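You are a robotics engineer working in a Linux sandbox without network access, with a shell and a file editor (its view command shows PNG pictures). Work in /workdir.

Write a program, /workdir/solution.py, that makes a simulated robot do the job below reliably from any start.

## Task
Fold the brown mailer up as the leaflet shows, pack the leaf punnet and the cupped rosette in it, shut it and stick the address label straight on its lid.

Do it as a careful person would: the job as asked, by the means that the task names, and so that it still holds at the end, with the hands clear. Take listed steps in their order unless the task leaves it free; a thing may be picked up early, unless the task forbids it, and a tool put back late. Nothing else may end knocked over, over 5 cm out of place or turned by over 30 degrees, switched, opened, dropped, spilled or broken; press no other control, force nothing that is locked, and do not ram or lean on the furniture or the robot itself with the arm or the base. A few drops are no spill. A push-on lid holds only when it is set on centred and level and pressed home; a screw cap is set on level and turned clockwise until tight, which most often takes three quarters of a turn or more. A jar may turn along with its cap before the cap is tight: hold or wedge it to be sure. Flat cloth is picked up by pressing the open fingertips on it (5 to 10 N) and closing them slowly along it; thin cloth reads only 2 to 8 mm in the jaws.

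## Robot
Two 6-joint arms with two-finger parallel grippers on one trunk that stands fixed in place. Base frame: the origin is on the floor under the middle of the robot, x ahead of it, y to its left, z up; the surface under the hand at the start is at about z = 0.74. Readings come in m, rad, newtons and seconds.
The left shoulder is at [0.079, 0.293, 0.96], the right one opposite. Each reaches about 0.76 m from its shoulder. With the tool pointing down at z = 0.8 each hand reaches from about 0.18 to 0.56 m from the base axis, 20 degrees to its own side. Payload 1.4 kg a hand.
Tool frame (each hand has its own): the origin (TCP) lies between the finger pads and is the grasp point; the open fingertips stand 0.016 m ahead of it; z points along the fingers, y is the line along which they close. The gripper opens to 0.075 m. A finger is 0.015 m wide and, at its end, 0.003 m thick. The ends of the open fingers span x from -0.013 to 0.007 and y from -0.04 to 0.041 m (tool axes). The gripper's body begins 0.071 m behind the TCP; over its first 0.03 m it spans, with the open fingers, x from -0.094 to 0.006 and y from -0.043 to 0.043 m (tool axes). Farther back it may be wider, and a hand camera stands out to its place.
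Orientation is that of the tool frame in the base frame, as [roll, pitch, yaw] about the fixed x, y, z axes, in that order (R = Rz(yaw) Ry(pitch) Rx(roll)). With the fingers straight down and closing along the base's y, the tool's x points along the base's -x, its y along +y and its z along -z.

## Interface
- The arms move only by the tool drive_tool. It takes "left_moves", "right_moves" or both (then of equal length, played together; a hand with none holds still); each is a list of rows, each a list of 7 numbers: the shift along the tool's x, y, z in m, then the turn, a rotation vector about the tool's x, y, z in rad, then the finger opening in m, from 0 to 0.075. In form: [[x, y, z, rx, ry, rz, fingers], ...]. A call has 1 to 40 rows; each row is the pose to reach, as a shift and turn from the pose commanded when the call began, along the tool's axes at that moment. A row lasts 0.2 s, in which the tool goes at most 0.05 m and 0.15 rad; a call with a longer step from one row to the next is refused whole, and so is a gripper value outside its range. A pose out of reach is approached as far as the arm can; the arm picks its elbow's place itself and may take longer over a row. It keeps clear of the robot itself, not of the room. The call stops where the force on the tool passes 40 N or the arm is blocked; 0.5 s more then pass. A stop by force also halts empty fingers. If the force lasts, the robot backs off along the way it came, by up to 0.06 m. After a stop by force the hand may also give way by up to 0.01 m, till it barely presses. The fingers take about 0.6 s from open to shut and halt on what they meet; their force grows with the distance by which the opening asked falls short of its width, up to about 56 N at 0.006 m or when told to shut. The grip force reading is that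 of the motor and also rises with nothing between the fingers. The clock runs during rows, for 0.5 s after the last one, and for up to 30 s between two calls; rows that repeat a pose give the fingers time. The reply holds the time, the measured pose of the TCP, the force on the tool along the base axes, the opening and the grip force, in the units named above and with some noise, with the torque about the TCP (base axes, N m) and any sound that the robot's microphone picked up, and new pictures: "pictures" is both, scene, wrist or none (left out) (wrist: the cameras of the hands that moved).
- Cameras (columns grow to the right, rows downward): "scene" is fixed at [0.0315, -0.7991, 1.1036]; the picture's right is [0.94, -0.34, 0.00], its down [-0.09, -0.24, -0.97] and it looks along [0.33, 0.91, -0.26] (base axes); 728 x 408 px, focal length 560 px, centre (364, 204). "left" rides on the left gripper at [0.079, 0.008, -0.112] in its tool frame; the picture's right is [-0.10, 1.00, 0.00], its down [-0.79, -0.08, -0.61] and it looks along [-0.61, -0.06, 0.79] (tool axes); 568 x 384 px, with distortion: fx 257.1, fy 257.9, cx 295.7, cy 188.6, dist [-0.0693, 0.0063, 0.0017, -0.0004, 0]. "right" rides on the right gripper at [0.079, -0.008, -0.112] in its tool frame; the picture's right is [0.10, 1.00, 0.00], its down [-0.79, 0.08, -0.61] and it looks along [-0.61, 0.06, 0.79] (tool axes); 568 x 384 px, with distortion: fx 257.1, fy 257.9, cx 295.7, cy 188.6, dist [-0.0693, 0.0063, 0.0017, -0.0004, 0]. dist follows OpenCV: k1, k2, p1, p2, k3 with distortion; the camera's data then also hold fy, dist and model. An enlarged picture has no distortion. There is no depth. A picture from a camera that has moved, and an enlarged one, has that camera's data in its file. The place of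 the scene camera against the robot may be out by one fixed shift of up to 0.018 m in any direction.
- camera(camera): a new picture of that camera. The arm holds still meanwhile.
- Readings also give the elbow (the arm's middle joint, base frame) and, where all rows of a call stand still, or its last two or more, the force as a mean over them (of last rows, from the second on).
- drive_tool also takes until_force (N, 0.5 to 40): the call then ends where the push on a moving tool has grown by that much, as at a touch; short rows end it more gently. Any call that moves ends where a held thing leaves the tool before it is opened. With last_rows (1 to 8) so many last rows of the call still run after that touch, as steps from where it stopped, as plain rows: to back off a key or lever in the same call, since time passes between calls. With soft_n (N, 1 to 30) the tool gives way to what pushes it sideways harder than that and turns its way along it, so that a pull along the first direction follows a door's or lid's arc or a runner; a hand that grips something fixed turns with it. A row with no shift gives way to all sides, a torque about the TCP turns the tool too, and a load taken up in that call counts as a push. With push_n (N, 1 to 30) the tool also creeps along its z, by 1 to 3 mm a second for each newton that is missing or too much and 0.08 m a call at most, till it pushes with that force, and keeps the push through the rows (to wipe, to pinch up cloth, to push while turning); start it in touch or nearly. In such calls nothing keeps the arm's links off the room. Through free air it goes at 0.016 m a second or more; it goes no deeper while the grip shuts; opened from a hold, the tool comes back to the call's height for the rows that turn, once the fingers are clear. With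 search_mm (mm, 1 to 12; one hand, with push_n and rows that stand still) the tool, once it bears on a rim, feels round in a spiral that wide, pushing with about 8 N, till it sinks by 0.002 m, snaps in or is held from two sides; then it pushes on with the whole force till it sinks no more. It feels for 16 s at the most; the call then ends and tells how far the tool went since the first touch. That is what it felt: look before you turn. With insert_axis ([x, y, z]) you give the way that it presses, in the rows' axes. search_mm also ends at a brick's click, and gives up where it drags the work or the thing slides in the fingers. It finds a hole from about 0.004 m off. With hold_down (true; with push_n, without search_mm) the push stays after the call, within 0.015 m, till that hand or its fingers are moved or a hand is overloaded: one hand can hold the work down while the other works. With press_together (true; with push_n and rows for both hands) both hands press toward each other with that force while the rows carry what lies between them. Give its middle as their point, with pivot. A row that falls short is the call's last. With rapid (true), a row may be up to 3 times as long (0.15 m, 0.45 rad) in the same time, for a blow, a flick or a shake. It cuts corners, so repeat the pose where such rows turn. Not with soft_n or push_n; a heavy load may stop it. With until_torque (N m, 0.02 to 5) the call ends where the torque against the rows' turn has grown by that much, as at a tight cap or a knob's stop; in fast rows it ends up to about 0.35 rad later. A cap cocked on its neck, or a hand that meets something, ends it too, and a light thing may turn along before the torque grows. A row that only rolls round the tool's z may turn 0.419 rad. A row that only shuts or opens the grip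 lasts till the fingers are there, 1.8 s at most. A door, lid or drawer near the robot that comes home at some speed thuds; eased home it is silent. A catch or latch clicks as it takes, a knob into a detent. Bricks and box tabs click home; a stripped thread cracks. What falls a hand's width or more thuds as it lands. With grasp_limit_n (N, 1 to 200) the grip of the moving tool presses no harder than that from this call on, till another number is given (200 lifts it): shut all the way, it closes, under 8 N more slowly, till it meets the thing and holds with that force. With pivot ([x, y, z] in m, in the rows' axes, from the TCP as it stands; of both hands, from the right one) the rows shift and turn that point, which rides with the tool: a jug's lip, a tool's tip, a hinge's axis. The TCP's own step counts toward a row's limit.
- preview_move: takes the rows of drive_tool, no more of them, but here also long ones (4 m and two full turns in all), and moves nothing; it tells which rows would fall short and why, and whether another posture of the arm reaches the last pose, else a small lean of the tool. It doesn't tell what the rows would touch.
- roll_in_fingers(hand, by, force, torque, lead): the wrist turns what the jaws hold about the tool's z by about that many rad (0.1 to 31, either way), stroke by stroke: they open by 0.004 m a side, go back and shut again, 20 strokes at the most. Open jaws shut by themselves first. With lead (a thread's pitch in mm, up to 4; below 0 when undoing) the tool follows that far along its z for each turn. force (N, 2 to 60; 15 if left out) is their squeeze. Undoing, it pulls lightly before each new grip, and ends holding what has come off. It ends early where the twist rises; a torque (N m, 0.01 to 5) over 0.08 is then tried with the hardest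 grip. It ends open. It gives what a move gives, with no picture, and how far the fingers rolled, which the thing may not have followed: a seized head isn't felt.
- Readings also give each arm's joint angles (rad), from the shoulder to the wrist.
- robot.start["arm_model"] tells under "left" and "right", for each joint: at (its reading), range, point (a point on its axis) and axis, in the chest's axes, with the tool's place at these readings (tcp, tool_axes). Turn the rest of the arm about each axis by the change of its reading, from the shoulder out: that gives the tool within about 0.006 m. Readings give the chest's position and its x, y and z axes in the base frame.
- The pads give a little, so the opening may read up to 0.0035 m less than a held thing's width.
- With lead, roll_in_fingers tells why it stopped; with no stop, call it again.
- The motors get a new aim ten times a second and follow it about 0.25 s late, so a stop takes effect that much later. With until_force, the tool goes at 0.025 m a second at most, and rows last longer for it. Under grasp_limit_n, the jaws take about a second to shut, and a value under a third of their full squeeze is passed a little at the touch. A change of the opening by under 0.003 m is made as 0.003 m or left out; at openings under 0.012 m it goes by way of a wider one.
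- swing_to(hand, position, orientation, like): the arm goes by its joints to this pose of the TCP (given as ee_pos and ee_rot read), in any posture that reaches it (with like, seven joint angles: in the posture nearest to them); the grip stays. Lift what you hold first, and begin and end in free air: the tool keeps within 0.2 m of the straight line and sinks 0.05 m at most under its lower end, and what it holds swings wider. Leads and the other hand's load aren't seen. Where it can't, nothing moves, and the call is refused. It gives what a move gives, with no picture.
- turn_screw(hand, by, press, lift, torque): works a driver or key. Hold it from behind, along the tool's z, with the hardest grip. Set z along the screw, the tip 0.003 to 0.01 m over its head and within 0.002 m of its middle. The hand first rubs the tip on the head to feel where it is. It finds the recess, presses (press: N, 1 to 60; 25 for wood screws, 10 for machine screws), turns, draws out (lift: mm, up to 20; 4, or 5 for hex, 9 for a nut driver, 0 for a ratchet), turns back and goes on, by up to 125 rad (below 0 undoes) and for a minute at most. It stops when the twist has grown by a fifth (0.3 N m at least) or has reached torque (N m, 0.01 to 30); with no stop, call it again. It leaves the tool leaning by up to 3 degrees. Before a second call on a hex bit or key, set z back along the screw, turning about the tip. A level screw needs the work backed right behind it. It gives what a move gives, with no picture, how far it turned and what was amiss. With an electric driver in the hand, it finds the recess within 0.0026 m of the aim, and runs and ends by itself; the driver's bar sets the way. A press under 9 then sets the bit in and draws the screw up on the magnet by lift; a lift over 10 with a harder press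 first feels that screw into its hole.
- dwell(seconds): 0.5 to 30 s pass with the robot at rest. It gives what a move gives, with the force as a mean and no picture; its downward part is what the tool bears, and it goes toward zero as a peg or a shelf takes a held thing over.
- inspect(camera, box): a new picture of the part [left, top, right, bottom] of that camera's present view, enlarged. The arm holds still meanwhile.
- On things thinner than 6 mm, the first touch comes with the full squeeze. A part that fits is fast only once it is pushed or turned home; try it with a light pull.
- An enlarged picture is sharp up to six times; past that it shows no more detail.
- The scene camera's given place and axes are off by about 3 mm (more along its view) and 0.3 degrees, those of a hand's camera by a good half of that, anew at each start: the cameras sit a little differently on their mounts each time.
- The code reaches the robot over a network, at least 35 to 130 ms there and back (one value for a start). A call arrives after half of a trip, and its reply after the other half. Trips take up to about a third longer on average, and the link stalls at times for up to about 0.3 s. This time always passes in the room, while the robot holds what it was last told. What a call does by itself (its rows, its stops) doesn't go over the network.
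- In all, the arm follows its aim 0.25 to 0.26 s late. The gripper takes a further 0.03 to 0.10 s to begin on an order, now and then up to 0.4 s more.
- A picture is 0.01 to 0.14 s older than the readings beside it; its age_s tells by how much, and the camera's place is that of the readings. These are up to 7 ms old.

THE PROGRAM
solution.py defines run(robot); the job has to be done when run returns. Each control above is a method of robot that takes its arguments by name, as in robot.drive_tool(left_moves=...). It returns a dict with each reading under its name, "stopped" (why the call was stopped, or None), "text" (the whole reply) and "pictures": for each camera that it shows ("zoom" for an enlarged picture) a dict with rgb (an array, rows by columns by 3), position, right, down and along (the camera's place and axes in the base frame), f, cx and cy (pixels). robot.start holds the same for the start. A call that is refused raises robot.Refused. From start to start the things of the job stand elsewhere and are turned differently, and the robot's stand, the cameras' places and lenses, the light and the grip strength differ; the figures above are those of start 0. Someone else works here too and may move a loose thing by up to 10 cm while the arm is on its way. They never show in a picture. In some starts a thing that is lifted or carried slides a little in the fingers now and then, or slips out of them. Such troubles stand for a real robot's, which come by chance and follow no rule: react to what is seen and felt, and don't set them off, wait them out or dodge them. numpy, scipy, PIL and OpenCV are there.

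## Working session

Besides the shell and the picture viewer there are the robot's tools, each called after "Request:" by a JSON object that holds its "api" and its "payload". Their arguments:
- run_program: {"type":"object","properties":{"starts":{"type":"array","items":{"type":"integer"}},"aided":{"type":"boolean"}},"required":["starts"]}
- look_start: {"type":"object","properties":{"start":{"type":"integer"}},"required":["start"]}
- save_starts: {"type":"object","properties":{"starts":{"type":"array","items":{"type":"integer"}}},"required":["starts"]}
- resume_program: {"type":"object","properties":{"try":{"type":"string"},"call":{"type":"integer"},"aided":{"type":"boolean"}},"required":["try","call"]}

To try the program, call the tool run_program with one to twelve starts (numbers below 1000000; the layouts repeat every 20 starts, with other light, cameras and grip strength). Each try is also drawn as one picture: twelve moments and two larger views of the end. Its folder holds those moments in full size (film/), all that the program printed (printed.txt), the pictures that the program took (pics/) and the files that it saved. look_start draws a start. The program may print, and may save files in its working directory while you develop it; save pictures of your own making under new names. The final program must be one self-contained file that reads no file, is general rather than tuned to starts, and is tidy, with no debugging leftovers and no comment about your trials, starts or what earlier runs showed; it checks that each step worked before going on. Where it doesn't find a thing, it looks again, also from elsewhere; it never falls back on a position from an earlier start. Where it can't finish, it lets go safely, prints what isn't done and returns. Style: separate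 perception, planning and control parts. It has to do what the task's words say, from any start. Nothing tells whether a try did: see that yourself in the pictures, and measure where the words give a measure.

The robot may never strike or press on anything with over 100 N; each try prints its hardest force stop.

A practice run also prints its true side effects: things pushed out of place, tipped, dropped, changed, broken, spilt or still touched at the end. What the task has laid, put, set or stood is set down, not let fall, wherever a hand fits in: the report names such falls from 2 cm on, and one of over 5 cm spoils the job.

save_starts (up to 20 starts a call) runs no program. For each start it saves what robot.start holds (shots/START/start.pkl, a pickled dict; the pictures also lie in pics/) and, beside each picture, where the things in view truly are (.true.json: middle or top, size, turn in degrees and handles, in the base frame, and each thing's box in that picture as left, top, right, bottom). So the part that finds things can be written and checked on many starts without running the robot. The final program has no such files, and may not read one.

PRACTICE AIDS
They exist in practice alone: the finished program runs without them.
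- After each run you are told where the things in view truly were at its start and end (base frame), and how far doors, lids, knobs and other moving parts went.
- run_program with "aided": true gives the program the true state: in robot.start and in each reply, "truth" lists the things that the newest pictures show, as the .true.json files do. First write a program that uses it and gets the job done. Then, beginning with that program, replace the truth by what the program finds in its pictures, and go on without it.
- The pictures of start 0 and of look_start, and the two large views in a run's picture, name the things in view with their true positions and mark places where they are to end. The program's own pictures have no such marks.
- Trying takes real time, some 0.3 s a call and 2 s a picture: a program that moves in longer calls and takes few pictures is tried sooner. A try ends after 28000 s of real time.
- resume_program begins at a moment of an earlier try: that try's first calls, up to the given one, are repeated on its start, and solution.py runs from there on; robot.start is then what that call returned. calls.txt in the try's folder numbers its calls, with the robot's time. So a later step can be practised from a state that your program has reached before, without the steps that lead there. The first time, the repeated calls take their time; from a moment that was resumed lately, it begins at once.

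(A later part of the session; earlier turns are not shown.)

```bash
cd /workdir; cat src/m_job.py
```

```text
# ======================================================================
# The job
# ======================================================================

def usual_site(x, yaw=-90):
    return level_pose(x, 0, TABLE_TOP + CARD / 2, yaw * DEG)


class Job:
    """The steps in their order. Each is repeated, from what the pictures then show, till it has worked."""

    def __init__(self, robot):
        self.rig, self.scene, self.spring = Rig(robot), Scene(), Spring()
        self.hands = Hands(self.rig, self.scene)
        self.eye = Eye(self.hands)
        self.holds, self.latched, self.site_cost, self.closer = {}, set(), -np.inf, "left"

    @property
    def mailer(self):
        return self.scene.mailer

    def stages(self):
        return {"finding the things": self.eye.survey, "raising the walls": self.raise_walls,
                "folding the sides": self.fold_sides, "packing": self.pack, "folding the wings": self.fold_wings,
                "shutting the lid": self.shut, "sticking the label on": self.label}

    def achieve(self, name, least, step):
        """Repeat a step till the crease rests at that angle or more."""
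        self.repeat(f"the {name} fold", lambda: self.mailer.degrees(name) >= least, step, family(name))

    def repeat(self, what, done, step, creases=(), tries=6):
        for _ in range(tries):
            if done():
                return
            try:
                step()
            except Trouble as trouble:
                print(f"{what}: {trouble}; looking again")
                self.recover(creases)
        if not done():
            raise Trouble(f"{what} did not work")

    def recover(self, creases):
        """Let go, but for a good hold of the front wall, and measure afresh; creases that were being folded may have sprung back."""
        def sprung():
            return [self.mailer.folded(**{name: share * self.mailer.degrees(name) for name in creases[:3]}) for share in (0.55, 0)]

        for hand in HANDS:
            if self.pinches(OTHER[hand]):
                with contextlib.suppress(Trouble):
                    self.hands.let_go(hand)
                    self.hands.press(OTHER[hand], HOLD_FORCE)
                    return self.track(hand, dict.fromkeys(creases, 25), 0.024, sprung())
        self.clear()
        self.seek(nearest_hand(self.mailer.pose), dict.fromkeys(creases, 25), sprung())
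        self.clear()

    def seek(self, hand, spreads=None, others=()):
        """Measure the mailer, which may have been moved."""
        turned = [self.mailer.placed(self.mailer.site() @ level_pose(0, 0, 0, by * DEG)) for by in (45, -45)]
        for reach, more in ((0.04, []), (0.12, []), (0.12, turned)):
            with contextlib.suppress(Trouble):
                return self.track(hand, spreads, reach, [*more, *others])
        raise Trouble("the mailer is lost")

    def track(self, hand, spreads=None, reach=0.016, others=(), **options):
        """Measure the mailer. A pinched wall and all that the latched sides hold are known to stand square."""
        square = [name for side in self.latched for name in (*side_parts(side), side + " front ear", side + " back ear", "front", "back")]
        square += ["front"] * ("front" in self.holds.values())
        self.scene.mailer, *others = (mailer.folded(**dict.fromkeys(square, 90)) for mailer in (self.mailer, *others))
        self.eye.track(hand, (spreads or {}) | dict.fromkeys(square, 0), reach, others, **options)

    def clear(self):
        """Let go with both hands and park them, as far as that can be done."""
        for hand in sorted(HANDS, key=self.holds.__contains__):
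            if self.rig[hand].tip()[2] < 0.99 or hand in self.holds:
                self.release(hand)
        for hand in HANDS * 2:
            with contextlib.suppress(Trouble):
                self.hands.park(hand)

    def release(self, hand):
        if self.holds.pop(hand, None) == "front" and not self.latched:
            self.scene.mailer = self.mailer.placed(self.mailer.pose @ shift(0.015 * Y)).folded(front=50)
        self.hands.let_go(hand)

    def release_all(self):
        for hand in list(self.holds):
            self.release(hand)

    # ------------------------------------------------------------------ holding the mailer, and moving it

    def team(self, hand, hold, *works, without=()):
        """The other hand's hold, which keeps out of the way of this hand's strokes, and those strokes."""
        strokes = [self.hands.plan(hand, keys, NO_ARM, without) for keys in works]
        staying = max(hold[::-1], key=lambda key: np.linalg.norm(key.push))
        staying.later_cost = staying.cost(self.hands.judge(OTHER[hand], swept(strokes), without))
        return [self.hands.plan(OTHER[hand], hold, NO_ARM, without), *strokes]

    def hold(self, stroke, panel, **options):
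        self.release_all()
        self.hands.make_way(stroke)
        self.hands.follow(stroke, **options)
        self.holds[stroke.hand] = panel

    def site_for(self, plan, usual):
        return choose_site(self.mailer, plan, usual, {hand: self.hands.judge(hand, NO_ARM) for hand in HANDS})

    def cost_of(self, strokes):
        return total_cost(strokes, self.hands.judge("left").things)

    def drag_for(self, plan, usual):
        """Drag the mailer to where the planned strokes are easy; tell which hand should work."""
        best, site, worker = min(((*self.site_for(partial(plan, hand), usual)[::-1], hand) for hand in HANDS), key=lambda found: found[0])
        for bother in (3, 8, 30, 60):
            here, hand = min((self.cost_of(plan(hand, self.mailer)), hand) for hand in HANDS)
            if here < min(best + bother, 100):
                return hand
            self.drag(site, worker)
        raise Trouble("the mailer could not be dragged to where there is room")

    def drag(self, site, onlooker):
        for stop in way_to(self.mailer, site, self.hands.judge(onlooker).things)[0]:
            self.hands.drag(stop)
            self.hands.park(OTHER[onlooker])
            self.track(onlooker, reach=0.024)

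    def pinches(self, hand):
        return self.holds.get(hand) == "front" and CARD / 3 < self.rig[hand].width < 1.6 * CARD

    def pinch_front(self, hand, later_cost):
        """Take the front wall in a way that will also suit later; if there is no room for that, first drag the blank out."""
        sprung = "front" in self.holds.values() and not self.latched
        self.release_all()
        if sprung:
            self.track(hand, {"front": 10}, 0.028)
        for dragged in (False, True):
            keys = take_front(self.mailer, hand)
            keys[-1].later_cost = later_cost
            stroke = self.hands.plan(hand, keys, NO_ARM)
            if dragged or stroke.cost < later_cost.min() + 30:
                break
            self.drag(self.site_for(lambda mailer, **options: [self.hands.plan(hand, take_front(mailer, hand), NO_ARM, **options)],
                                    usual_site(0.37))[0], hand)
        self.hold(stroke, "front")
        self.rig.pinch(hand)
        self.scene.mailer = self.mailer.placed(shift(self.rig[hand].lag() * [1, 1, 0]) @ self.mailer.pose)
        if not self.pinches(hand):
            raise Trouble("the front wall is not between the fingers")

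    def bring(self, hand, site, room=NO_ARM):
        """Take the mailer to the site by its front wall and hold it down there, clear of the other arm's room."""
        arm, judge, goal = self.rig[hand], self.hands.judge(hand, room), self.mailer.placed(site).folded(front=90)
        key = take_front(goal, hand)[-1]
        kept = judge.cost((site @ inv(self.mailer.site()) @ arm.tool())[None], key.span(), goal.boxes(), key.strain())[0]
        if self.holds.get(hand) != "front" or kept > key.cost(judge).min() + 10:
            self.pinch_front(hand, key.cost(judge))
        self.hands.park(OTHER[hand])
        self.hands.transport(hand, site)
        self.hands.press(hand, HOLD_FORCE)
        self.track(OTHER[hand], {"back": 4}, 0.02)
        if abs(apply(inv(self.mailer.poses()["front"]), arm.tip())[2]) > 0.008:
            self.release(hand)
            raise Trouble("the front wall has left the fingers")

    def overfold(self, hand, name, rest, keys_for, spreads):
        """Fold a crease so far that it should spring back to `rest`, and learn from where it does."""
        top = self.spring.top_for(name, rest)
        self.hands.do(hand, keys_for(top))
        self.scene.mailer = self.mailer.folded(**{name: rest})
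        self.track(hand, {name: 15} | spreads)
        self.spring.note(name, top, self.mailer.degrees(name))

    # ------------------------------------------------------------------ the front and back walls

    def raise_walls(self):
        self.achieve("back", 8, self.scoop)
        self.achieve("back", 20, self.lift_back)
        self.achieve("front", 35, self.sweep)
        self.achieve("back", 84, self.set_back)

    def plan_scoop(self, hand, mailer, **options):
        return self.team(hand, hold_down(mailer, "base", -25 * SIDE[hand], -12, 75), scoop_back(mailer, hand), **options)

    def plan_sweep(self, hand, mailer, **options):
        return self.team(hand, rock(mailer, OTHER[hand]), sweep_front(mailer, hand), **options)

    def plan_set_back(self, hand, mailer, **options):
        hold = hold_down(mailer, OTHER[hand] + " inner", -175 * SIDE[hand], 0, 60)
        return self.team(hand, hold, push_back(mailer, hand, self.spring.top_for("back", 92)), **options)

    def scoop(self):
        self.release_all()
        hand = self.drag_for(self.plan_scoop, usual_site(0.29))
        self.hold(self.plan_scoop(hand, self.mailer)[0], "base")
        self.track(hand, reach=0.008)
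        self.hands.do(hand, scoop_back(self.mailer, hand))
        self.track(hand, {"back": 12, "lid": 8, hand + " wing": 15})

    def lift_back(self):
        hand = self.hold_flat()
        self.hands.do(hand, push_back(self.mailer, hand, 65))
        self.track(hand, {"back": 12, "lid": 8, hand + " wing": 8})

    def sweep(self):
        def plan(hand, mailer, **options):
            return self.plan_sweep(hand, mailer, **options) + self.plan_set_back(hand, mailer.folded(front=50), **options)

        self.release_all()
        hand = self.drag_for(plan, usual_site(0.345))
        before = self.mailer
        try:
            self.hold(self.plan_sweep(hand, before)[0], "back")
            self.hands.do(hand, sweep_front(before, hand))
        finally:
            self.scene.mailer = self.mailer.folded(front=50)
            self.hold(self.plan_set_back(hand, before.folded(front=50))[0], "inner")
        self.track(hand, {"front": 25, "back": 12, "lid": 5})

    def hold_flat(self):
        """Have one hand press the blank down by a side flap; tell the other hand."""
        for holder, panel in self.holds.items():
            if panel == "inner" and self.plan_set_back(OTHER[holder], self.mailer)[1].cost < 50:
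                return OTHER[holder]
        self.release_all()
        hand = self.drag_for(self.plan_set_back, usual_site(0.31))
        self.hold(self.plan_set_back(hand, self.mailer)[0], "inner")
        return hand

    def set_back(self):
        hand = self.hold_flat()
        self.overfold(hand, "back", 92, partial(push_back, self.mailer, hand), dict.fromkeys(family("back")[1:], 10) | {"front": 5})

    # ------------------------------------------------------------------ the sides

    def fold_sides(self):
        def bother(side):
            return overhang(self.mailer, side) + sum(self.side_site(side, works)[1] for works in (ear_works, roll_works))

        self.release_all()
        for side in sorted(HANDS, key=bother):
            for wall in WALLS:
                self.achieve(f"{side} {wall} ear", EAR_LEAST, partial(self.set_ear, side, wall))
            self.repeat(f"the {side} wall", lambda: side in self.latched,
                        lambda: (self.roll if curled(self.mailer, side) else self.curl)(side), side_parts(side), 8)

    def plan_side(self, side, works, mailer, **options):
        mailer = mailer.folded(front=90)
        return self.team(side, take_front(mailer, OTHER[side])[-1:], *works(mailer, side), **options)

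    def side_site(self, side, works):
        usual = usual_site(0.39 if works is roll_works else 0.37, -90 - 7 * SIDE[side])
        return self.site_for(partial(self.plan_side, side, works), usual)

    def hold_for(self, side, works):
        """Have the other hand hold the mailer down by its front wall, at a site that suits this side's works."""
        def cost():
            held = self.holds.get(OTHER[side]) == "front"
            return self.cost_of([self.hands.plan(side, keys) for keys in works(self.mailer, side)]) if held else np.inf

        if cost() < 12:
            return
        site, best = self.side_site(side, works)
        for bother in (6, 12, 30, 60):
            if cost() < min(best + bother, 100):
                return
            self.bring(OTHER[side], site, swept(self.plan_side(side, works, self.mailer.placed(site))[1:]))
        raise Trouble("the mailer could not be brought to where there is room")

    def set_ear(self, side, wall):
        if self.mailer.degrees("back") > 96:
            self.straighten_lid(side)
        self.hold_for(side, ear_works)
        self.overfold(side, f"{side} {wall} ear", 93, partial(fold_ear, self.mailer, side, wall), {"back": 5, "lid": 4})

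    def straighten_lid(self, hand):
        self.hold_for(hand, lid_works)
        self.hands.do(hand, push_lid_back(self.mailer, hand))
        self.track(hand, {"lid": 8, "back": 5})

    def curl(self, side):
        """Curl a side flap. One that is up already, yet straight, may have caught under the wing."""
        raised = self.mailer.degrees(side + " outer") > FLAP_LEAST
        self.hold_for(side, roll_works)
        if raised or overhang(self.mailer, side) > 0:
            self.straighten_lid(side)
            self.hold_for(side, roll_works)
        hands, parts = self.hands, side_parts(side)
        stroke = hands.plan(side, curl_flap(self.mailer, side))
        with contextlib.nullcontext() if raised else hands.tipping(OTHER[side]):
            self.scene.mailer = stroke.rows[0][1].mailer
            hands.follow(stroke, parts=slice(1))
        hands.follow(stroke, approach=False, parts=slice(1, 2))
        if np.linalg.norm(self.rig[side].lag()) > 0.025:
            raise Trouble("the flap is caught on its way up")
        hands.follow(stroke, approach=False, parts=slice(2, None))
        straight = [self.mailer.folded(**dict(zip(parts, (angle, 0, 0)))) for angle in (50, 0)]
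        self.track(side, dict.fromkeys(parts, 12) | {"back": 5}, 0.024, straight)

    def roll(self, side):
        """Roll a curled side in, squeeze it and push its tab home, which clicks."""
        hands, parts, clicks = self.hands, side_parts(side), self.rig.clicks
        self.hold_for(side, roll_works)
        if back_is_free(self.mailer):
< truncated lines 307-370 >
...oke in self.plan_wing(side, side == closer, box, **options)),
                plan(closer, lower_lid(tilted, closer) + bend_tuck(tilted, closer)),
                *self.plan_flap(closer, winged.folded(lid=54, tuck=12), **options),
                *[plan(nearest_hand(places["label"]), lay_label(shut, held))] * 2]

    def place_box(self):
        """Stand the open box where the rest of the job is easy, and again if that has become much harder there.

        The site also settles which hand is to bend the lid's flap.
        """
        plans = {hand: partial(self.plan_finish, self.label_grip()[1], hand) for hand in HANDS}
        if self.cost_of(plans[self.closer](self.mailer)) > self.site_cost + 30:
            found = {hand: self.site_for(plan, usual_site(0.385, -90 + 8 * SIDE[hand])) for hand, plan in plans.items()}
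            self.closer = min(HANDS, key=lambda hand: found[hand][1])
            site, self.site_cost = found[self.closer]
            self.repeat("placing the box", lambda: apart(site[None], self.mailer.site())[0] < 0.5,
                        lambda: self.bring(next(iter(self.holds), "left"), site))
            self.clear()

    def pack(self):
        self.repeat("standing the lid upright", lambda: self.mailer.degrees("lid") < 4,
                    lambda: self.straighten_lid(OTHER[next(iter(self.holds), "left")]), ["lid"])
        self.place_box()
        for name in GOODS:
            self.repeat(f"packing the {name}", lambda: name in self.scene.packed, partial(self.put_in, name), tries=8)

    def put_in(self, name):
        """Find a good, and set it into the box unless it is there. One that is not found may have fallen on its head."""
        places = self.scene.places
        try:
            hand = self.eye.find(name)
        except Trouble:
            return self.turn_over(self.eye.find(name, "upturned " + name), name)
        if not self.scene.in_box(places[name]):
            self.hands.park(OTHER[hand])
            self.seek(hand)
            self.place_box()
            grasp = self.pick(hand, name)
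            try:
                self.set_down(hand, name)
            except Trouble:
                self.put_back(hand, name, grasp)
                raise
            self.seek(hand)
            self.eye.find(name)
        if self.scene.in_box(places[name]):
            self.scene.packed[name] = inv(self.mailer.pose) @ places.pop(name)

    def has(self, hand, name):
        return abs(self.rig[hand].width - GOODS[name].size[1]) < 0.008

    def take(self, hand, name):
        self.rig.grip(hand, 0, rows=10, grasp_limit_n=GOODS[name].squeeze)
        if not self.has(hand, name):
            raise Trouble(f"the {name} is not in the jaws")

    def turn_over(self, hand, name):
        hands, ways = self.hands, self.plan_pick(name, self.mailer, quarter_turns)
        hands.go(hand, shift(0.05 * Z) @ ways[0, 0], OPEN)
        for start, *raised, end in ways:
            hands.move(hand, start, speed=0.08)
            self.rig.settle(hand)
            self.take(hand, name)
            hands.move(hand, *raised, speed=0.06, carrying=True)
            self.rig.settle(hand)
            hands.move(hand, end, speed=0.02, carrying=True)
            self.rig.grip(hand, OPEN)
        hands.move(hand, shift(0.06 * Z) @ end)

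    def pick(self, hand, name):
        """Take a good gently and lift it, after a last look from just above it; tell the pose of the grasp."""
        good, hands, places = GOODS[name], self.hands, self.scene.places
        frame, poise, _ = self.plan_pick(name, self.mailer)
        hands.go(hand, poise, OPEN)
        seen = self.eye.examine(hand, name, places[name], 0.012)
        if seen is None:
            raise Trouble(f"the {name} is no longer there")
        places[name] = seen
        grasp = max(seen @ good.turns, key=lambda T: np.trace(T.T @ frame)) @ good.grip
        for height in (0.035, 0):
            hands.move(hand, shift(height * Z) @ grasp)
            self.rig.settle(hand)
        self.take(hand, name)
        hands.move(hand, shift(0.06 * Z) @ grasp, carrying=True)
        return grasp

    def set_down(self, hand, name):
        def way():
            return [key.poses()[0] for key in set_in(self.mailer, GOODS[name], self.scene.packed.values())]

        hands = self.hands
        hands.go(hand, way()[0], settle=False)
        self.track(hand, reach=0.028, bearings=[None])
        before, above, near, behind, down = way()
        for T, speed in ((above, 0.04), (near, 0.03)):
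            if not self.has(hand, name):
                raise Trouble(f"the {name} has slipped")
            hands.move(hand, T, speed=speed, carrying=True)
            if np.linalg.norm(self.rig[hand].lag()) > 0.012:
                hands.move(hand, above, carrying=True)
                raise Trouble(f"the {name} does not go into the box")
            self.rig.settle(hand)
        self.scene.places[name] = down @ inv(GOODS[name].grip)
        hands.move(hand, behind, down, speed=0.015, carrying=True)
        self.leave(hand, above, before)

    def put_back(self, hand, name, grasp):
        if self.has(hand, name) and self.rig[hand].opening == 0:
            self.hands.go(hand, shift(0.045 * Z) @ grasp)
            self.hands.move(hand, grasp, speed=0.03)
            self.scene.places[name] = grasp @ inv(GOODS[name].grip)
            self.leave(hand, shift(0.06 * Z) @ grasp)

    def leave(self, hand, *way):
        """Loosen the jaws round a good, take them away and open them."""
        self.rig.grip(hand, self.rig[hand].width + 0.006)
        self.hands.move(hand, *way)
        self.rig.grip(hand, OPEN, grasp_limit_n=200)

    # ------------------------------------------------------------------ the lid

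    def fold_wings(self):
        self.seek("left", {"lid": 5})
        for side in (OTHER[self.closer], self.closer):
            self.achieve(side + " wing", 86, partial(self.set_wing, side))

    def plan_wing(self, side, tilting, mailer, **options):
        return self.team(side, take_lid(mailer, OTHER[side], tilting), fold_wing(mailer, side, 148), **options)

    def hold_lid(self, hand):
        if self.holds.get(hand) != "lid":
            other = OTHER[hand]
            if self.mailer.degrees("lid") < 10:
                self.place_box()
            self.hold(self.plan_wing(other, other == self.closer, self.mailer)[0], "lid", parts=slice(-1))
            self.track(other, {"lid": 5})

    def set_wing(self, side):
        self.hold_lid(OTHER[side])
        self.overfold(side, side + " wing", 93, partial(fold_wing, self.mailer, side), {"lid": 5})

    def shut(self):
        self.repeat("shutting the lid", lambda: self.mailer.degrees("lid") >= LID_SHUT, self.advance_lid, ["lid", "tuck"], 9)
        self.clear()

    def advance_lid(self):
        lid, tuck = self.mailer.degrees("lid"), self.mailer.degrees("tuck")
        if tuck < 8 or lid < 30:
            self.bend_flap()
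        elif lid + tuck < 160:
            self.tuck_flap()
        else:
            self.clear()
            hand = nearest_hand(self.mailer.pose)
            self.press_home(self.hands.plan(hand, press_lid(self.mailer, hand, 16)), 0)

    def press_home(self, stroke, part):
        """Press the lid, from that part of the stroke on. Among the rim's edges its last degrees are better felt than seen."""
        self.hands.follow(stroke, approach=not part, parts=slice(part, -1))
        felt = 90 - max(self.rig[stroke.hand].lag()[2], 0) / 0.07 / DEG
        self.hands.follow(stroke, approach=False, parts=slice(-1, None))
        self.track(stroke.hand, {"lid": 6, "tuck": 0}, 0.028, others=[self.mailer.folded(lid=54, tuck=62)])
        if self.mailer.degrees("lid") > 78:
            self.scene.mailer = self.mailer.folded(lid=felt, tuck=180 - felt)
            if felt < LID_SHUT:
                self.knock(stroke.hand)

    def knock(self, hand):
        """Knock lightly on the back wall, so that a good which has slid under the flap slides back."""
        stroke = self.hands.plan(hand, run_up(self.mailer))
        self.hands.follow(stroke, parts=slice(1))
        start = self.rig[hand].goal
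        self.hands.play({hand: [shift(-by * self.mailer.pose[:3, 1]) @ start for by in (0.045, 0.09, 0.09)]})
        self.scene.mailer = self.mailer.placed(self.mailer.pose @ shift(-0.03 * Y))
        self.hands.move(hand, start, stroke.rows[0][0], speed=0.08)
        self.track(hand, reach=0.028)

    def bend_flap(self):
        hands, hand, holder = self.hands, self.closer, OTHER[self.closer]
        self.hold_lid(holder)
        hands.park(hand)
        hands.carry(holder, "lid", self.mailer.folded(lid=LID_TILT), down=4)
        self.track(hand, {"lid": 6, "tuck": 5})
        keys = lower_lid(self.mailer, hand)[:3]
        hands.do(hand, keys)
        self.release(holder)
        self.track(holder, {"lid": 5})
        hands.park(holder)
        if abs(apply(inv(self.mailer.poses()["lid"]), self.rig[hand].tip()) - keys[-1].point).max() > 0.015:
            raise Trouble("the lid has got away from the finger")
        hands.do(hand, lower_lid(self.mailer, hand)[3:] + bend_tuck(self.mailer, hand), onward=True)
        self.track(hand, {"lid": 12, "tuck": 14})

    def plan_flap(self, hand, mailer, **options):
        return self.team(hand, back_box(mailer.folded(lid=36, tuck=110), OTHER[hand]), tuck_in(mailer, hand), **options)

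    def tuck_flap(self):
        """One finger guides the flap into the box, while the other hand backs the box and then presses the lid."""
        hands, before = self.hands, self.mailer
        hand = min(HANDS, key=lambda hand: self.cost_of(self.plan_flap(hand, before)))
        backer, arm = OTHER[hand], self.rig[hand]
        self.hold(self.plan_flap(hand, before)[0], "back")
        self.scene.mailer = before
        stroke, along = hands.plan(hand, tuck_in(before, hand)), before.pose[:3, 1]
        hands.follow(stroke, parts=slice(-1))
        inside, key = stroke.rows[-1]
        hands.move(hand, inside, speed=0.02)
        hands.play({each: [self.rig[each].goal] * 4 for each in HANDS}, None, dict.fromkeys(HANDS, np.zeros(3)))
        self.holds = {hand: "tuck"}
        self.scene.mailer = key.mailer.placed(shift(along * (along @ arm.lag())) @ before.pose)
        hands.move(backer, shift(0.02 * along + 0.01 * Z) @ self.rig[backer].goal)
        pressing = hands.plan(backer, press_lid(self.mailer, backer, 14))
        hands.follow(pressing, parts=slice(1))
        hands.move(hand, arm.goal @ shift(-0.075 * Z))
        self.holds = {}
        hands.park(hand)
        self.press_home(pressing, 1)

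    # ------------------------------------------------------------------ the label

    def label(self):
        self.repeat("the label", lambda: "label" not in self.scene.places, self.stick_label)
        self.seek("right", {"lid": 6})
        self.scene.mailer = self.mailer.folded(lid=min(self.mailer.degrees("lid"), LID_SHUT - 1))
        self.shut()
        wanted = self.mailer.pose @ shift(np.array([LABEL_PLACE, 0, LID_TOP]) * MM)
        seen = self.eye.examine(self.eye.free_hand(wanted), "loose label", wanted, 0.025, [Z, (-0.4, 0, 1)], 30 * DEG)
        if seen is None or abs(yaw_of(inv(wanted) @ seen)) > 8 * DEG:
            raise Trouble("the label does not lie straight on the lid")
        self.clear()

    def label_grip(self, box=None):
        """How best to take the label for a box, or for one at a usual site."""
        label = self.scene.places["label"]
        boxes = [box] if box else [self.mailer.placed(usual_site(0.39, yaw)) for yaw in (-100, -90, -80)]
        return choose_label_grip(label, boxes, self.hands.judge(nearest_hand(label), NO_ARM, ["label", "feeder"]))

    def plan_lay(self, hand, held):
        """The stroke that lays the label on, with a steeper hand where room is short."""
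        strokes = {self.hands.plan(hand, lay_label(self.mailer, held, slope)): cost for slope, cost in SLOPE_COSTS.items()}
        return min(strokes, key=lambda stroke: stroke.cost + strokes[stroke])

    def stick_label(self):
        hand = self.eye.find("label")
        _, held, least = self.label_grip()
        if self.label_grip(self.mailer)[2] > least + 25:
            with contextlib.suppress(Trouble):
                self.drag_for(lambda _, box, **options: [self.hands.plan(hand, lay_label(box, held), NO_ARM, **options)], usual_site(0.4))
        self.hands.park(OTHER[hand])
        held = self.peel(hand)
        self.hands.go(hand, self.plan_lay(hand, held).rows[0][0])
        self.seek(OTHER[hand])
        tool, bearings = self.rig[hand].tool(), [(-0.2, SIDE[hand] * y, 1) for y in (0.3, 0, 0.7)]
        seen = self.eye.examine(OTHER[hand], "loose label", tool @ held, 0.012, bearings, 25 * DEG)
        if seen is None:
            raise Trouble("the label is not in the jaws")
        self.hands.park(OTHER[hand])
        self.scene.places["feeder"] = self.scene.places.pop("label")
        self.lay(hand, inv(tool) @ seen)
        self.clear()

    def peel(self, hand):
        """Pinch the label's free end and peel it off its feeder; tell how it lies in the hand."""
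        label, hands = self.scene.places["label"], self.hands
        grip, held, cost = self.label_grip(self.mailer)
        if cost > 100:
            raise Trouble("the label cannot be brought to the lid")
        hands.go(hand, grip @ shift(-0.05 * Z), LABEL_JAWS)
        for T in (grip @ shift(-0.02 * Z), grip):
            hands.move(hand, T)
            self.rig.settle(hand)
        self.rig.grip(hand, 0, rows=6)
        ways = np.array([(0, 3, 15), (0, 12, 30), (0, 25, 50), (0, 25, 100)]) * MM
        hands.move(hand, *shift(ways @ label[:3, :3].T) @ grip, speed=0.03)
        return held

    def lay(self, hand, held):
        """Roll the label on, pin it with the other hand, slide the finger out from under it and dab it down."""
        hands, other, mailer = self.hands, OTHER[hand], self.mailer
        hands.follow(self.plan_lay(hand, held))
        pin = dab(mailer, 0, 22, 6)
        hands.do(other, [Key(mailer, "base", (15, 25, 100)), *pin[:4]])
        T = self.rig[hand].goal
        opened = [T @ shift(np.sign(T[2, 1]) * width / 2 * Y) for width in (0.004, 0.008, 0.012, 0.012, 0.012)]
        hands.play({hand: opened}, {hand: [0.004, 0.008, 0.012]})
        ways = np.array([(0, -35, 4), (30 * SIDE[hand], -40, 20), (120 * SIDE[hand], -40, 60)]) * MM
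        hands.move(hand, *shift(ways @ mailer.pose[:3, :3].T) @ opened[-1], speed=0.025)
        hands.park(hand)
        hands.do(other, pin[4:] + [key for v in (8, -6, -18, -30, 31) for key in dab(mailer, 0, v, 6)], onward=True)


def run(robot):
    job = Job(robot)
    stages = job.stages()
    try:
        for name, stage in list(stages.items()):
            stage()
            del stages[name]
    except (Trouble, robot.Refused) as trouble:
        print(f"Giving up: {trouble}. Not done: {', '.join(stages)}.")
        job.clear()
```

```bash
cd /workdir; sed -n 305,372p src/m_job.py; cat src/h_goods.py; sed -n 70,98p src/d_things.py; cat dev/full.py
```

```text
        self.hold_for(side, roll_works)
        if back_is_free(self.mailer):
            hands.do(side, nudge_back(self.mailer, side))
            self.track(side, {"back": 4, "lid": 4} | dict.fromkeys(parts, 4))
        stood = self.side_stands(side)
        hands.do(side, roll_side(self.mailer, side))
        self.scene.mailer = self.mailer.folded(**dict.fromkeys(parts, 90))
        hands.press(OTHER[side], HOLD_FORCE / 2)
        for force in (14, 18, 22):
            self.flatten(side)
            self.stroke_down(side, force)
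            if self.rig.clicks > clicks:
                break
        self.rig.grip(side, 0.03)
        hands.do(side, press_ridge(self.mailer, side, 18), onward=True)
        hands.press(OTHER[side], HOLD_FORCE)
        if self.rig.clicks == clicks:
            self.rig.dwell(20)
        self.track(side, dict.fromkeys(parts, 12) | {"back": 5}, others=[self.mailer.folded(**dict.fromkeys(parts, 50))])
        if self.side_stands(side) and (stood or self.rig.clicks > clicks):
            self.latched.add(side)

    def side_stands(self, side):
        outer, top, inner = map(self.mailer.degrees, side_parts(side))
        return outer > 78 and top + inner > 155

    def flatten(self, side):
        """Squeeze the rolled wall flat, which also tells where it stands. Rocking frees a tab that has caught on the base."""
        arm, (across, along) = self.rig[side], self.mailer.pose[:3, :2].T
        self.rig.grip(side, 0, rows=6, grasp_limit_n=45)
        if arm.width > 1.25 * WALL_WIDTH:
            ways = [from_rotvec(along * SIDE[side] * angle * DEG) @ arm.goal[:3, :3] for angle in (12, -3, 14, 0)]
            self.hands.move(side, *tip_pose(np.array(ways), apply(arm.goal, TIP)))
        if not 0.7 * WALL_WIDTH < arm.width < 1.25 * WALL_WIDTH:
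            raise Trouble("the wall is not flat between the jaws")
        off = across @ (arm.tip() - apply(self.mailer.pose, SIDE[side] * RIDGE * X))
        self.scene.mailer = self.mailer.placed(shift(off * across) @ self.mailer.pose)

    def stroke_down(self, side, force):
        """Let the jaws slide down the wall with a light grip, so that they draw its inner half toward the slot."""
        arm, across = self.rig[side], self.mailer.pose[:3, 0]
        astride = shift(across * (across @ arm.lag())) @ arm.goal
        self.rig.grip(side, arm.width + 0.004, rows=3, grasp_limit_n=9)
        self.rig.grip(side, 0, rows=8)
        with contextlib.suppress(Trouble):
            self.hands.move(side, shift(-0.01 * Z) @ astride, speed=0.015, push=-force * Z)
        self.hands.press(side, 0)
        self.rig.grip(side, arm.width + 0.004, grasp_limit_n=200)
        self.hands.move(side, astride)

    # ------------------------------------------------------------------ the goods

    def plan_pick(self, name, box, planner=choose_poise):
        place = self.scene.places[name]
        obstacles = self.scene.things([name] + ["board"] * int(place[2, 3] > BOARD_TOP - MM)) | box.boxes()
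        return planner(GOODS[name], place, Judge(self.rig[nearest_hand(place)], obstacles, NO_ARM))

    def plan_finish(self, held, closer, box, **options):
        """The strokes that pack, shut and label the box; `held` is how the label will lie in the hand."""
        plan, places = partial(self.hands.plan, other_arm=NO_ARM, **options), self.scene.places
        winged = box.folded(**{side + " wing": 92 for side in HANDS})
        tilted, shut = winged.folded(lid=LID_TILT), winged.folded(lid=90, tuck=90)
        packing = {name: plan(nearest_hand(places[name]), set_in(box, good)) for name, good in GOODS.items() if name in places}
        for name, stroke in packing.items():
            stroke.cost += self.plan_pick(name, box)[2]
        return [*packing.values(), *(stroke for side in HANDS for stroke in self.plan_wing(side, side == closer, box, **options)),
                plan(closer, lower_lid(tilted, closer) + bend_tuck(tilted, closer)),
                *self.plan_flap(closer, winged.folded(lid=54, tuck=12), **options),


# ======================================================================
# Planning: the goods
# ======================================================================

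class Good:
    """A thing to pack. It stands on the origin of its frame, and the jaws take it across its y axis (mm, N, degrees).

    It is set down with a slight tilt, which keeps the thick part of the outer finger off the side wall.
    """

    def __init__(self, size, symmetry, squeeze, place, tilt, grip, lean):
        self.size, self.squeeze = np.array(size) * MM, squeeze
        low_edge = self.size[1] / 2 * abs(np.sin(tilt * DEG))
        self.place = pose(rot_y(tilt * DEG) @ rot_z(np.pi / 2), [place * MM, 0, CARD / 2 + low_edge])
        self.grip = tip_pose(rot_y(-lean * DEG) @ DOWN, np.array(grip) * MM)
        self.turns = pose(rot_z(np.arange(symmetry) * 2 * np.pi / symmetry), np.zeros(3))


POISES = tip_pose(rot_y(np.array([5, -5, -15, -25]) * DEG) @ DOWN, 0.05 * Z)
GOODS = {"rosette": Good((48, 48, 23), 24, 3, -36, 12, (0, 0, 8), 34),
         "punnet": Good((85, 52, 17), 2, 4, 27, -10, (-2, 0, 5), 30)}


def choose_poise(good, place, judge):
    """The good's frame, turned as suits the hand; a pose just above it that is as upright as the arm allows; their cost."""
    frames = place @ good.turns
    cost = np.array([judge.cost(frames @ poise, OPEN, {}) + 3 * k for k, poise in enumerate(POISES)])
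    cost += sum(judge.cost(shift(height * Z) @ frames @ good.grip, OPEN, {}) for height in (0, 0.06))
    k, turn = np.unravel_index(cost.argmin(), cost.shape)
    return frames[turn], frames[turn] @ POISES[k], cost.min()


def quarter_turns(good, place, judge):
    """Two ways of the TCP that each turn an upturned good by a quarter about the jaws' line: onto its side, then upright."""
    low, high, free = np.array([good.size[2], good.size[0], np.hypot(*good.size[::2]) + 0.025]) / 2
    heights = np.array([low, free, free, high, high, free, free, low])
    leans = np.add.outer(np.arange(-60, -34, 5), [0, 0, 90, 90] * 2).ravel() * DEG
    turned = (pose(rot_y(leans), np.zeros(3)) @ tip_pose(DOWN, -4 * MM * Z)).reshape(-1, 8, 4, 4)
    ways = ((place @ good.turns)[:, None, None] @ shift(np.outer(heights, Z)) @ turned).reshape(-1, 8, 4, 4)
    cost = judge.cost(ways.reshape(-1, 4, 4), OPEN, {}).reshape(-1, 8).max(1)
    if cost.min() > 100:
        raise Trouble("there is no room to turn it over")
    return ways[cost.argmin()].reshape(2, 4, 4, 4)


def set_in(mailer, good, packed=()):
    """The way of a good down into the box, to the right of those at the `packed` poses, and back out of the flap's way."""
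    u = max([good.place[0, 3], *(min(T[0, 3] + 0.06, 0.04) for T in packed)])
    T = shift((u - good.place[0, 3]) * X) @ good.place @ good.grip
    return [Key(mailer, "base", apply(T, TIP) / MM + (0, v, w), opening=good.size[1] / MM, ways=T[:3, :3])
            for v, w in ((-45, 90), (0, 78), (0, 8), (7, 5), (7, -1))]

            poses = tried[best, ratings[best].argmax(1)]
        return poses[0], ratings.max()

    def search(self, pictures, frame, reach, turn):
        """The best pose within (u, v) `reach` and the angle `turn` of a frame, and its rating."""
        step = 1.3 * self.scales[0]
        u, v, yaw = grid(*(np.linspace(-span, span, 2 * int(span / by) + 1) * (span >= by)
                           for span, by in ((reach[0], step), (reach[1], step), (turn, 1.5 * step / self.radius))))
        poses = frame @ level_pose(u, v, 0, yaw)
        ratings = np.concatenate([self.rate(pictures, part, 0) for part in np.array_split(poses, 1 + len(poses) // 20000)])
        return self.refine(pictures, poses[np.argsort(-ratings)[:24]])


WOOD, BOARD, KRAFT, WHITE = (118, 98, 75), (88, 64, 47), (190, 160, 118), (240, 242, 240)
LABEL_PATCHES = [(0, 0, 62, 72, WHITE), (0, 0, 50, 22, (208, 210, 208)), (0, -24, 42, 13, (150, 152, 152)),
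                 (0, 26.5, 62, 19, (91, 152, 94)), (0, 26.5, 52, 7, (150, 190, 150))]
LEAVES = [(u, 0, 14, 38, colour) for u, colour in ((-28, (120, 160, 90)), (-9, (220, 155, 145)), (10, (140, 165, 175)),
                                                   (28, (135, 105, 130)))]
LOOKS = {
    "leaflet": Look((125, 105, 85), [(0, 159, 430, 318, (205, 192, 168))], (24, 12, 6), pose(rot_x(np.pi / 2 - LEAFLET_LEAN), np.zeros(3))),
    "label": Look(WOOD, [(0, 50.5, 118, 109, (90, 94, 98)), *LABEL_PATCHES], (9, 4, 2, 1)),
    "loose label": Look(KRAFT, LABEL_PATCHES, (6, 3, 1.5, 1)),
    "board": Look(WOOD, [(0, 0, 130, 220, BOARD), (0, -50, 80, 48, (150, 135, 120)), (0, 50, 42, 0, (140, 100, 92))], (12, 6, 3)),
    "punnet": Look(BOARD, [(0, 0, 85, 52, (180, 135, 88)), (0, 0, 81, 48, (95, 72, 52)), *LEAVES], (7, 3.5, 1.6, 1),
                   shift(0.017 * Z)),
    "rosette": Look(BOARD, [(0, 0, 49, 0, (170, 165, 150)), (0, 0, 45.5, 0, (85, 76, 64)), (0, 0, 35, 0, (155, 95, 95))],
                    (6, 3, 1.5, 1), shift(0.019 * Z)),
    "upturned punnet": Look(WOOD, [(0, 0, 85, 52, (195, 150, 100))], (7, 3.5, 1.6), shift(0.017 * Z), 0.4),
    "upturned rosette": Look(WOOD, [(0, 0, 43, 0, WHITE)], (6, 3, 1.5), shift(0.023 * Z), 0.4)}

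import traceback,time as _time
USE_TRUTH=True; STOP_AFTER=None; DEV={'O':np.eye(4)}
TN={'label':'address label','board':'small brown potting board','punnet':'leaf punnet','rosette':'cupped rosette'}
def lean_pic(p):
    p=copy.copy(p); p.depth=p.depth.astype(np.float16); return p
def truly(robot,M):
    O=DEV['O']; t=true_mailer(robot.seen,M.placed(inv(O)@M.pose)); return t.placed(O@t.pose)
def differ(M,t,names):
    d=untwist(inv(t.pose)@M.pose); k={v:SHORT[n] for n,v in LONG.items()}
    a={k[n]:(M.angles[n]-t.angles[n])/DEG for n in names}
    bad=np.linalg.norm(d[:2])>.004 or abs(d[5])>2*DEG or any(abs(x)>(7 if n[1:] not in('t','i') else 14) for n,x in a.items())
    return bad,'%.1f %.1f %.1f %.1f° '%(*d[:3]*1000,d[5]/DEG)+' '.join(f'{n}{x:+.0f}' for n,x in a.items() if abs(x)>2.5)
_best=best_fit
def best_fit(*a): DEV['tracker']=t=_best(*a); DEV['targs']=a; return t
def complete(rig,hand,M,names,most=2):
    r=rig.robot; tried=set()
    for n in names:
        for cam in (hand,'scene'):
            if most and n not in [LONG.get(k) for k in r.seen] and 'truth' in r.start:
                c=rig.camera(cam); at=c.project(apply(M.poses()[n],np.r_[CENTRE[n],0]*MM))
                if 0<at[0]<c.width and 0<at[1]<c.height:
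                    at=np.clip(at,[50,34],[c.width-50,c.height-34]); r.inspect(camera=cam,box=[int(x) for x in (*(at-[50,34]),*(at+[50,34]))]); most-=1
def shown(M,r):
    seen={SHORT[n] for n in r.seen if n in SHORT}; return re.sub(r'(\w+)=',lambda m:m[1]+('=' if m[1] in seen else '?'),show(M))
_track=Eye.track
def track(s,hand,spreads,*a,**k):
    r=s.rig.robot; r.seen={}; err=None; DEV['tracker']=None
    try: _track(s,hand,spreads,*a,**k)
    except Trouble as e: err=e
    tr=DEV['tracker']
    if tr is None: raise err
    complete(s.rig,hand,tr.mailer,tr.loose)
    t=truly(r,tr.mailer) if r.seen else None
    bad,txt=differ(tr.mailer,t,[LONG[n] for n in r.seen if n in LONG]) if t else (False,'')
    say(f"  #{r.calls} track {hand[0]}{len(tr.maps)} s={tr.support():.2f}",shown(t,r) if t else show(tr.mailer),'|',txt,'BAD'*int(bad),err or '',goods(r,t) if t else '')
    pics,*rest=DEV['targs']; keep(f'tr_{r.calls:04d}',([lean_pic(p) for p in pics],*rest,t,list(r.seen)))
    if t and USE_TRUTH and (bad or err): s.scene.mailer=t
    elif err: raise err
Eye.track=track
_search=Look.search
def search(s,pictures,frame,reach,turn):
    T,rating=_search(s,pictures,frame,reach,turn); r=DEV['robot']; n=next(k for k,v in LOOKS.items() if v is s); t=r.truth.get(TN.get(n.replace('loose ','')))
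    e=' err %.1f %.1f %.1f°'%(*(T[:2,3]-apply(DEV['O'],t['centre'])[:2])*1000,wrap(yaw_of(T)-t['yaw']*DEG)/DEG) if t else ''
    say(f'  #{r.calls} look {n} {reach[0]:.2f} r={rating:.2f} (%.0f %.0f %.0f)'%(*T[:2,3]*1000,yaw_of(T)/DEG)+e)
    keep(f'lk_{r.calls:04d}',(n,[lean_pic(p) for p in pictures],frame,reach,turn,t,DEV['O'])); return T,rating
Look.search=search
_psc=Eye.place_scene_camera
def psc(s):
    r=s.rig.robot; _psc(s); M=s.scene.mailer
    if r.seen:
        DEV['O']=np.eye(4); DEV['O']=M.site()@inv(truly(r,M).site()); say(f'  #{r.calls} blank',show(M),'offset',(M.pose[:2,3]-apply(inv(DEV['O']),M.pose[:3,3])[:2])*1000,'%.1f°'%(yaw_of(DEV['O'])/DEG),len(s.sightings),len(s.blanks))
Eye.place_scene_camera=psc
_follow=Hands.follow
def follow(s,stroke,*a,**k):
    if k.get('parts',slice(None)).start is None: say(f'  #{s.rig.robot.calls} {stroke.hand} stroke on {stroke.rows[-1][1].panel} cost %.1f'%stroke.cost,why(s,stroke) if stroke.cost>12 else '')
    _follow(s,stroke,*a,**k)
def why(s,S):
    J=s.judge(S.hand); worst={}
    for T,k in S.rows[::2]:
        for n,c in J.parts(T[None],k.span(),k.slabs(),k.strain()).items(): worst[n]=max(worst.get(n,0),c[0])
    return {n:round(float(c)) for n,c in worst.items() if c>2}
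Hands.follow=follow
_site=Job.site_for
def site_for(s,*a):
    T,c=_site(s,*a); say('  site (%.0f %.0f %.0f) %.1f'%(*T[:2,3]*1000,yaw_of(T)/DEG,c)); return T,c
Job.site_for=site_for
def save(job,name):
    rig=copy.copy(job.rig); rig.lenses={n:copy.copy(l) for n,l in rig.lenses.items()}
    for l in rig.lenses.values(): l.rgb=l.depth=None
    r=job.rig.robot; keep(f'ck_{r.calls:04d}',(r.calls,(rig,job.scene,job.spring,job.holds,DEV['O'],DEV['stage'],{k:v for k,v in job.__dict__.items() if k not in('rig','scene','spring','holds','hands','eye')}))); say(f'#{r.calls} {name} t={job.rig.reply["time"]:.0f}')
def stepped(name):
    f=getattr(Job,name)
    def g(s,*a):
        save(s,name+' '+' '.join(x for x in a if isinstance(x,str)))
        try: return f(s,*a)
        except Trouble as e: say('  TROUBLE',e); raise
    setattr(Job,name,g)
for _n in 'scoop lift_back sweep set_back set_ear curl roll put_in straighten_lid set_wing bend_flap tuck_flap stick_label fold_sides pack knock'.split(): stepped(_n)
_note=Spring.note
def note(s,name,top,rest): say('  spring %s top %.0f rest %.1f share %.3f'%(name,top,rest,rest/(top-9))); _note(s,name,top,rest)
Spring.note=note
def begin(robot):
    if 'CHECKPOINT' in globals():
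        robot,rig,scene,spring,holds,DEV['O'],stage,*more=restore(robot)
        for l in rig.lenses.values(): l.depth=np.full((l.height,l.width),9,np.float32)
        rig.fixed_cameras=getattr(rig,'fixed_cameras',['scene'])
        job=object.__new__(Job); job.rig,job.scene,job.spring,job.holds=rig,scene,spring,holds; job.hands=Hands(rig,scene); job.eye=Eye(job.hands); job.latched=set(); job.site_cost=130; job.closer='left'; job.__dict__.update(*more)
    else: robot=Spy(robot); job=Job(robot); stage=None
    DEV['robot']=robot; DEV['stage']=stage; return job
def go_on(job):
    stages=job.stages(); names=list(stages); t0=_time.time()
    try:
        for n in names[names.index(DEV['stage']) if DEV['stage'] else 0:]:
            DEV['stage']=n; stages[n]()
            if n==STOP_AFTER: break
        print('done',DEV['stage'])
    except Exception as e:
        print('FAILED in',DEV['stage'],repr(e)); say(traceback.format_exc()[-900:] if not isinstance(e,Trouble) else '')
        save(job,'giveup'); job.clear()
    save(job,'end real %.0f'%(_time.time()-t0))
def run(robot): go_on(begin(robot))
WATCH=False
def spot(rig,M):
    r=rig.robot
    if DEV['stage'] in('folding the wings','shutting the lid') and TN['punnet'] not in r.seen and 'truth' in r.start:
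        c=rig.camera('scene'); at=np.clip(c.project(apply(M.pose,[.028,0,.01])),[62,36],[c.width-62,c.height-36]); r.inspect(camera='scene',box=[int(x) for x in (*(at-[61,35]),*(at+[61,35]))])
def goods(r,t):
    P={n[0]:apply(inv(t.pose)@DEV['O'],r.seen[TN[n]]['centre'])*1000 for n in GOODS if TN[n] in r.seen}
    return ' '.join('%s(%.0f,%.0f,%.0f)'%(n,*p) for n,p in P.items() if abs(p[0])<90)
def follow2(s,stroke,approach=True,parts=slice(None),**o):
    if not WATCH: return follow(s,stroke,approach,parts=parts,**o)
    r=s.rig.robot; P=stroke.parts(); idx=list(range(len(P)))[parts]
    for j in idx:
        (follow if j==0 else _follow)(s,stroke,approach and j==idx[0],parts=slice(j or None,j+1),**o); k=P[j][-1][1]; a=s.rig[stroke.hand]
        r.seen={}; complete(s.rig,stroke.hand,k.mailer,[k.panel if k.panel!='base' else 'front']); r.camera(camera=stroke.hand) if WATCH>2 else 0; r.camera(camera='scene') if WATCH>1 or not r.seen else 0; spot(s.rig,k.mailer); t=truly(r,k.mailer)
        f3=lambda v:'%.0f,%.0f,%.0f'%tuple(v*1000); say('     #%d'%r.calls,f3(apply(inv(t.poses()[k.panel])@a.tool(),k.tool)),'/',f3(k.point),'lag',f3(a.lag()@t.pose[:3,:3]),'w%.0f'%(a.width*1000),shown(t,r),goods(r,t))
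Hands.follow=follow2

_flat=Job.flatten
def flat(s,side):
    a=s.mailer.pose[:3,3]; c=s.rig.robot.calls
    try: _flat(s,side)
    finally: say('  flat w%.1f moved %.1f calls %d'%(s.rig[side].width*1000,(s.mailer.pose[:3,3]-a)@s.mailer.pose[:3,0]*1000,s.rig.robot.calls-c))
Job.flatten=flat
_bring=Job.bring
def bring(s,hand,site,*a):
    say('  #%d bring %s (%.0f %.0f %.0f)'%(s.rig.robot.calls,hand,*site[:2,3]*1000,yaw_of(site)/DEG)); _bring(s,hand,site,*a)
Job.bring=bring
```

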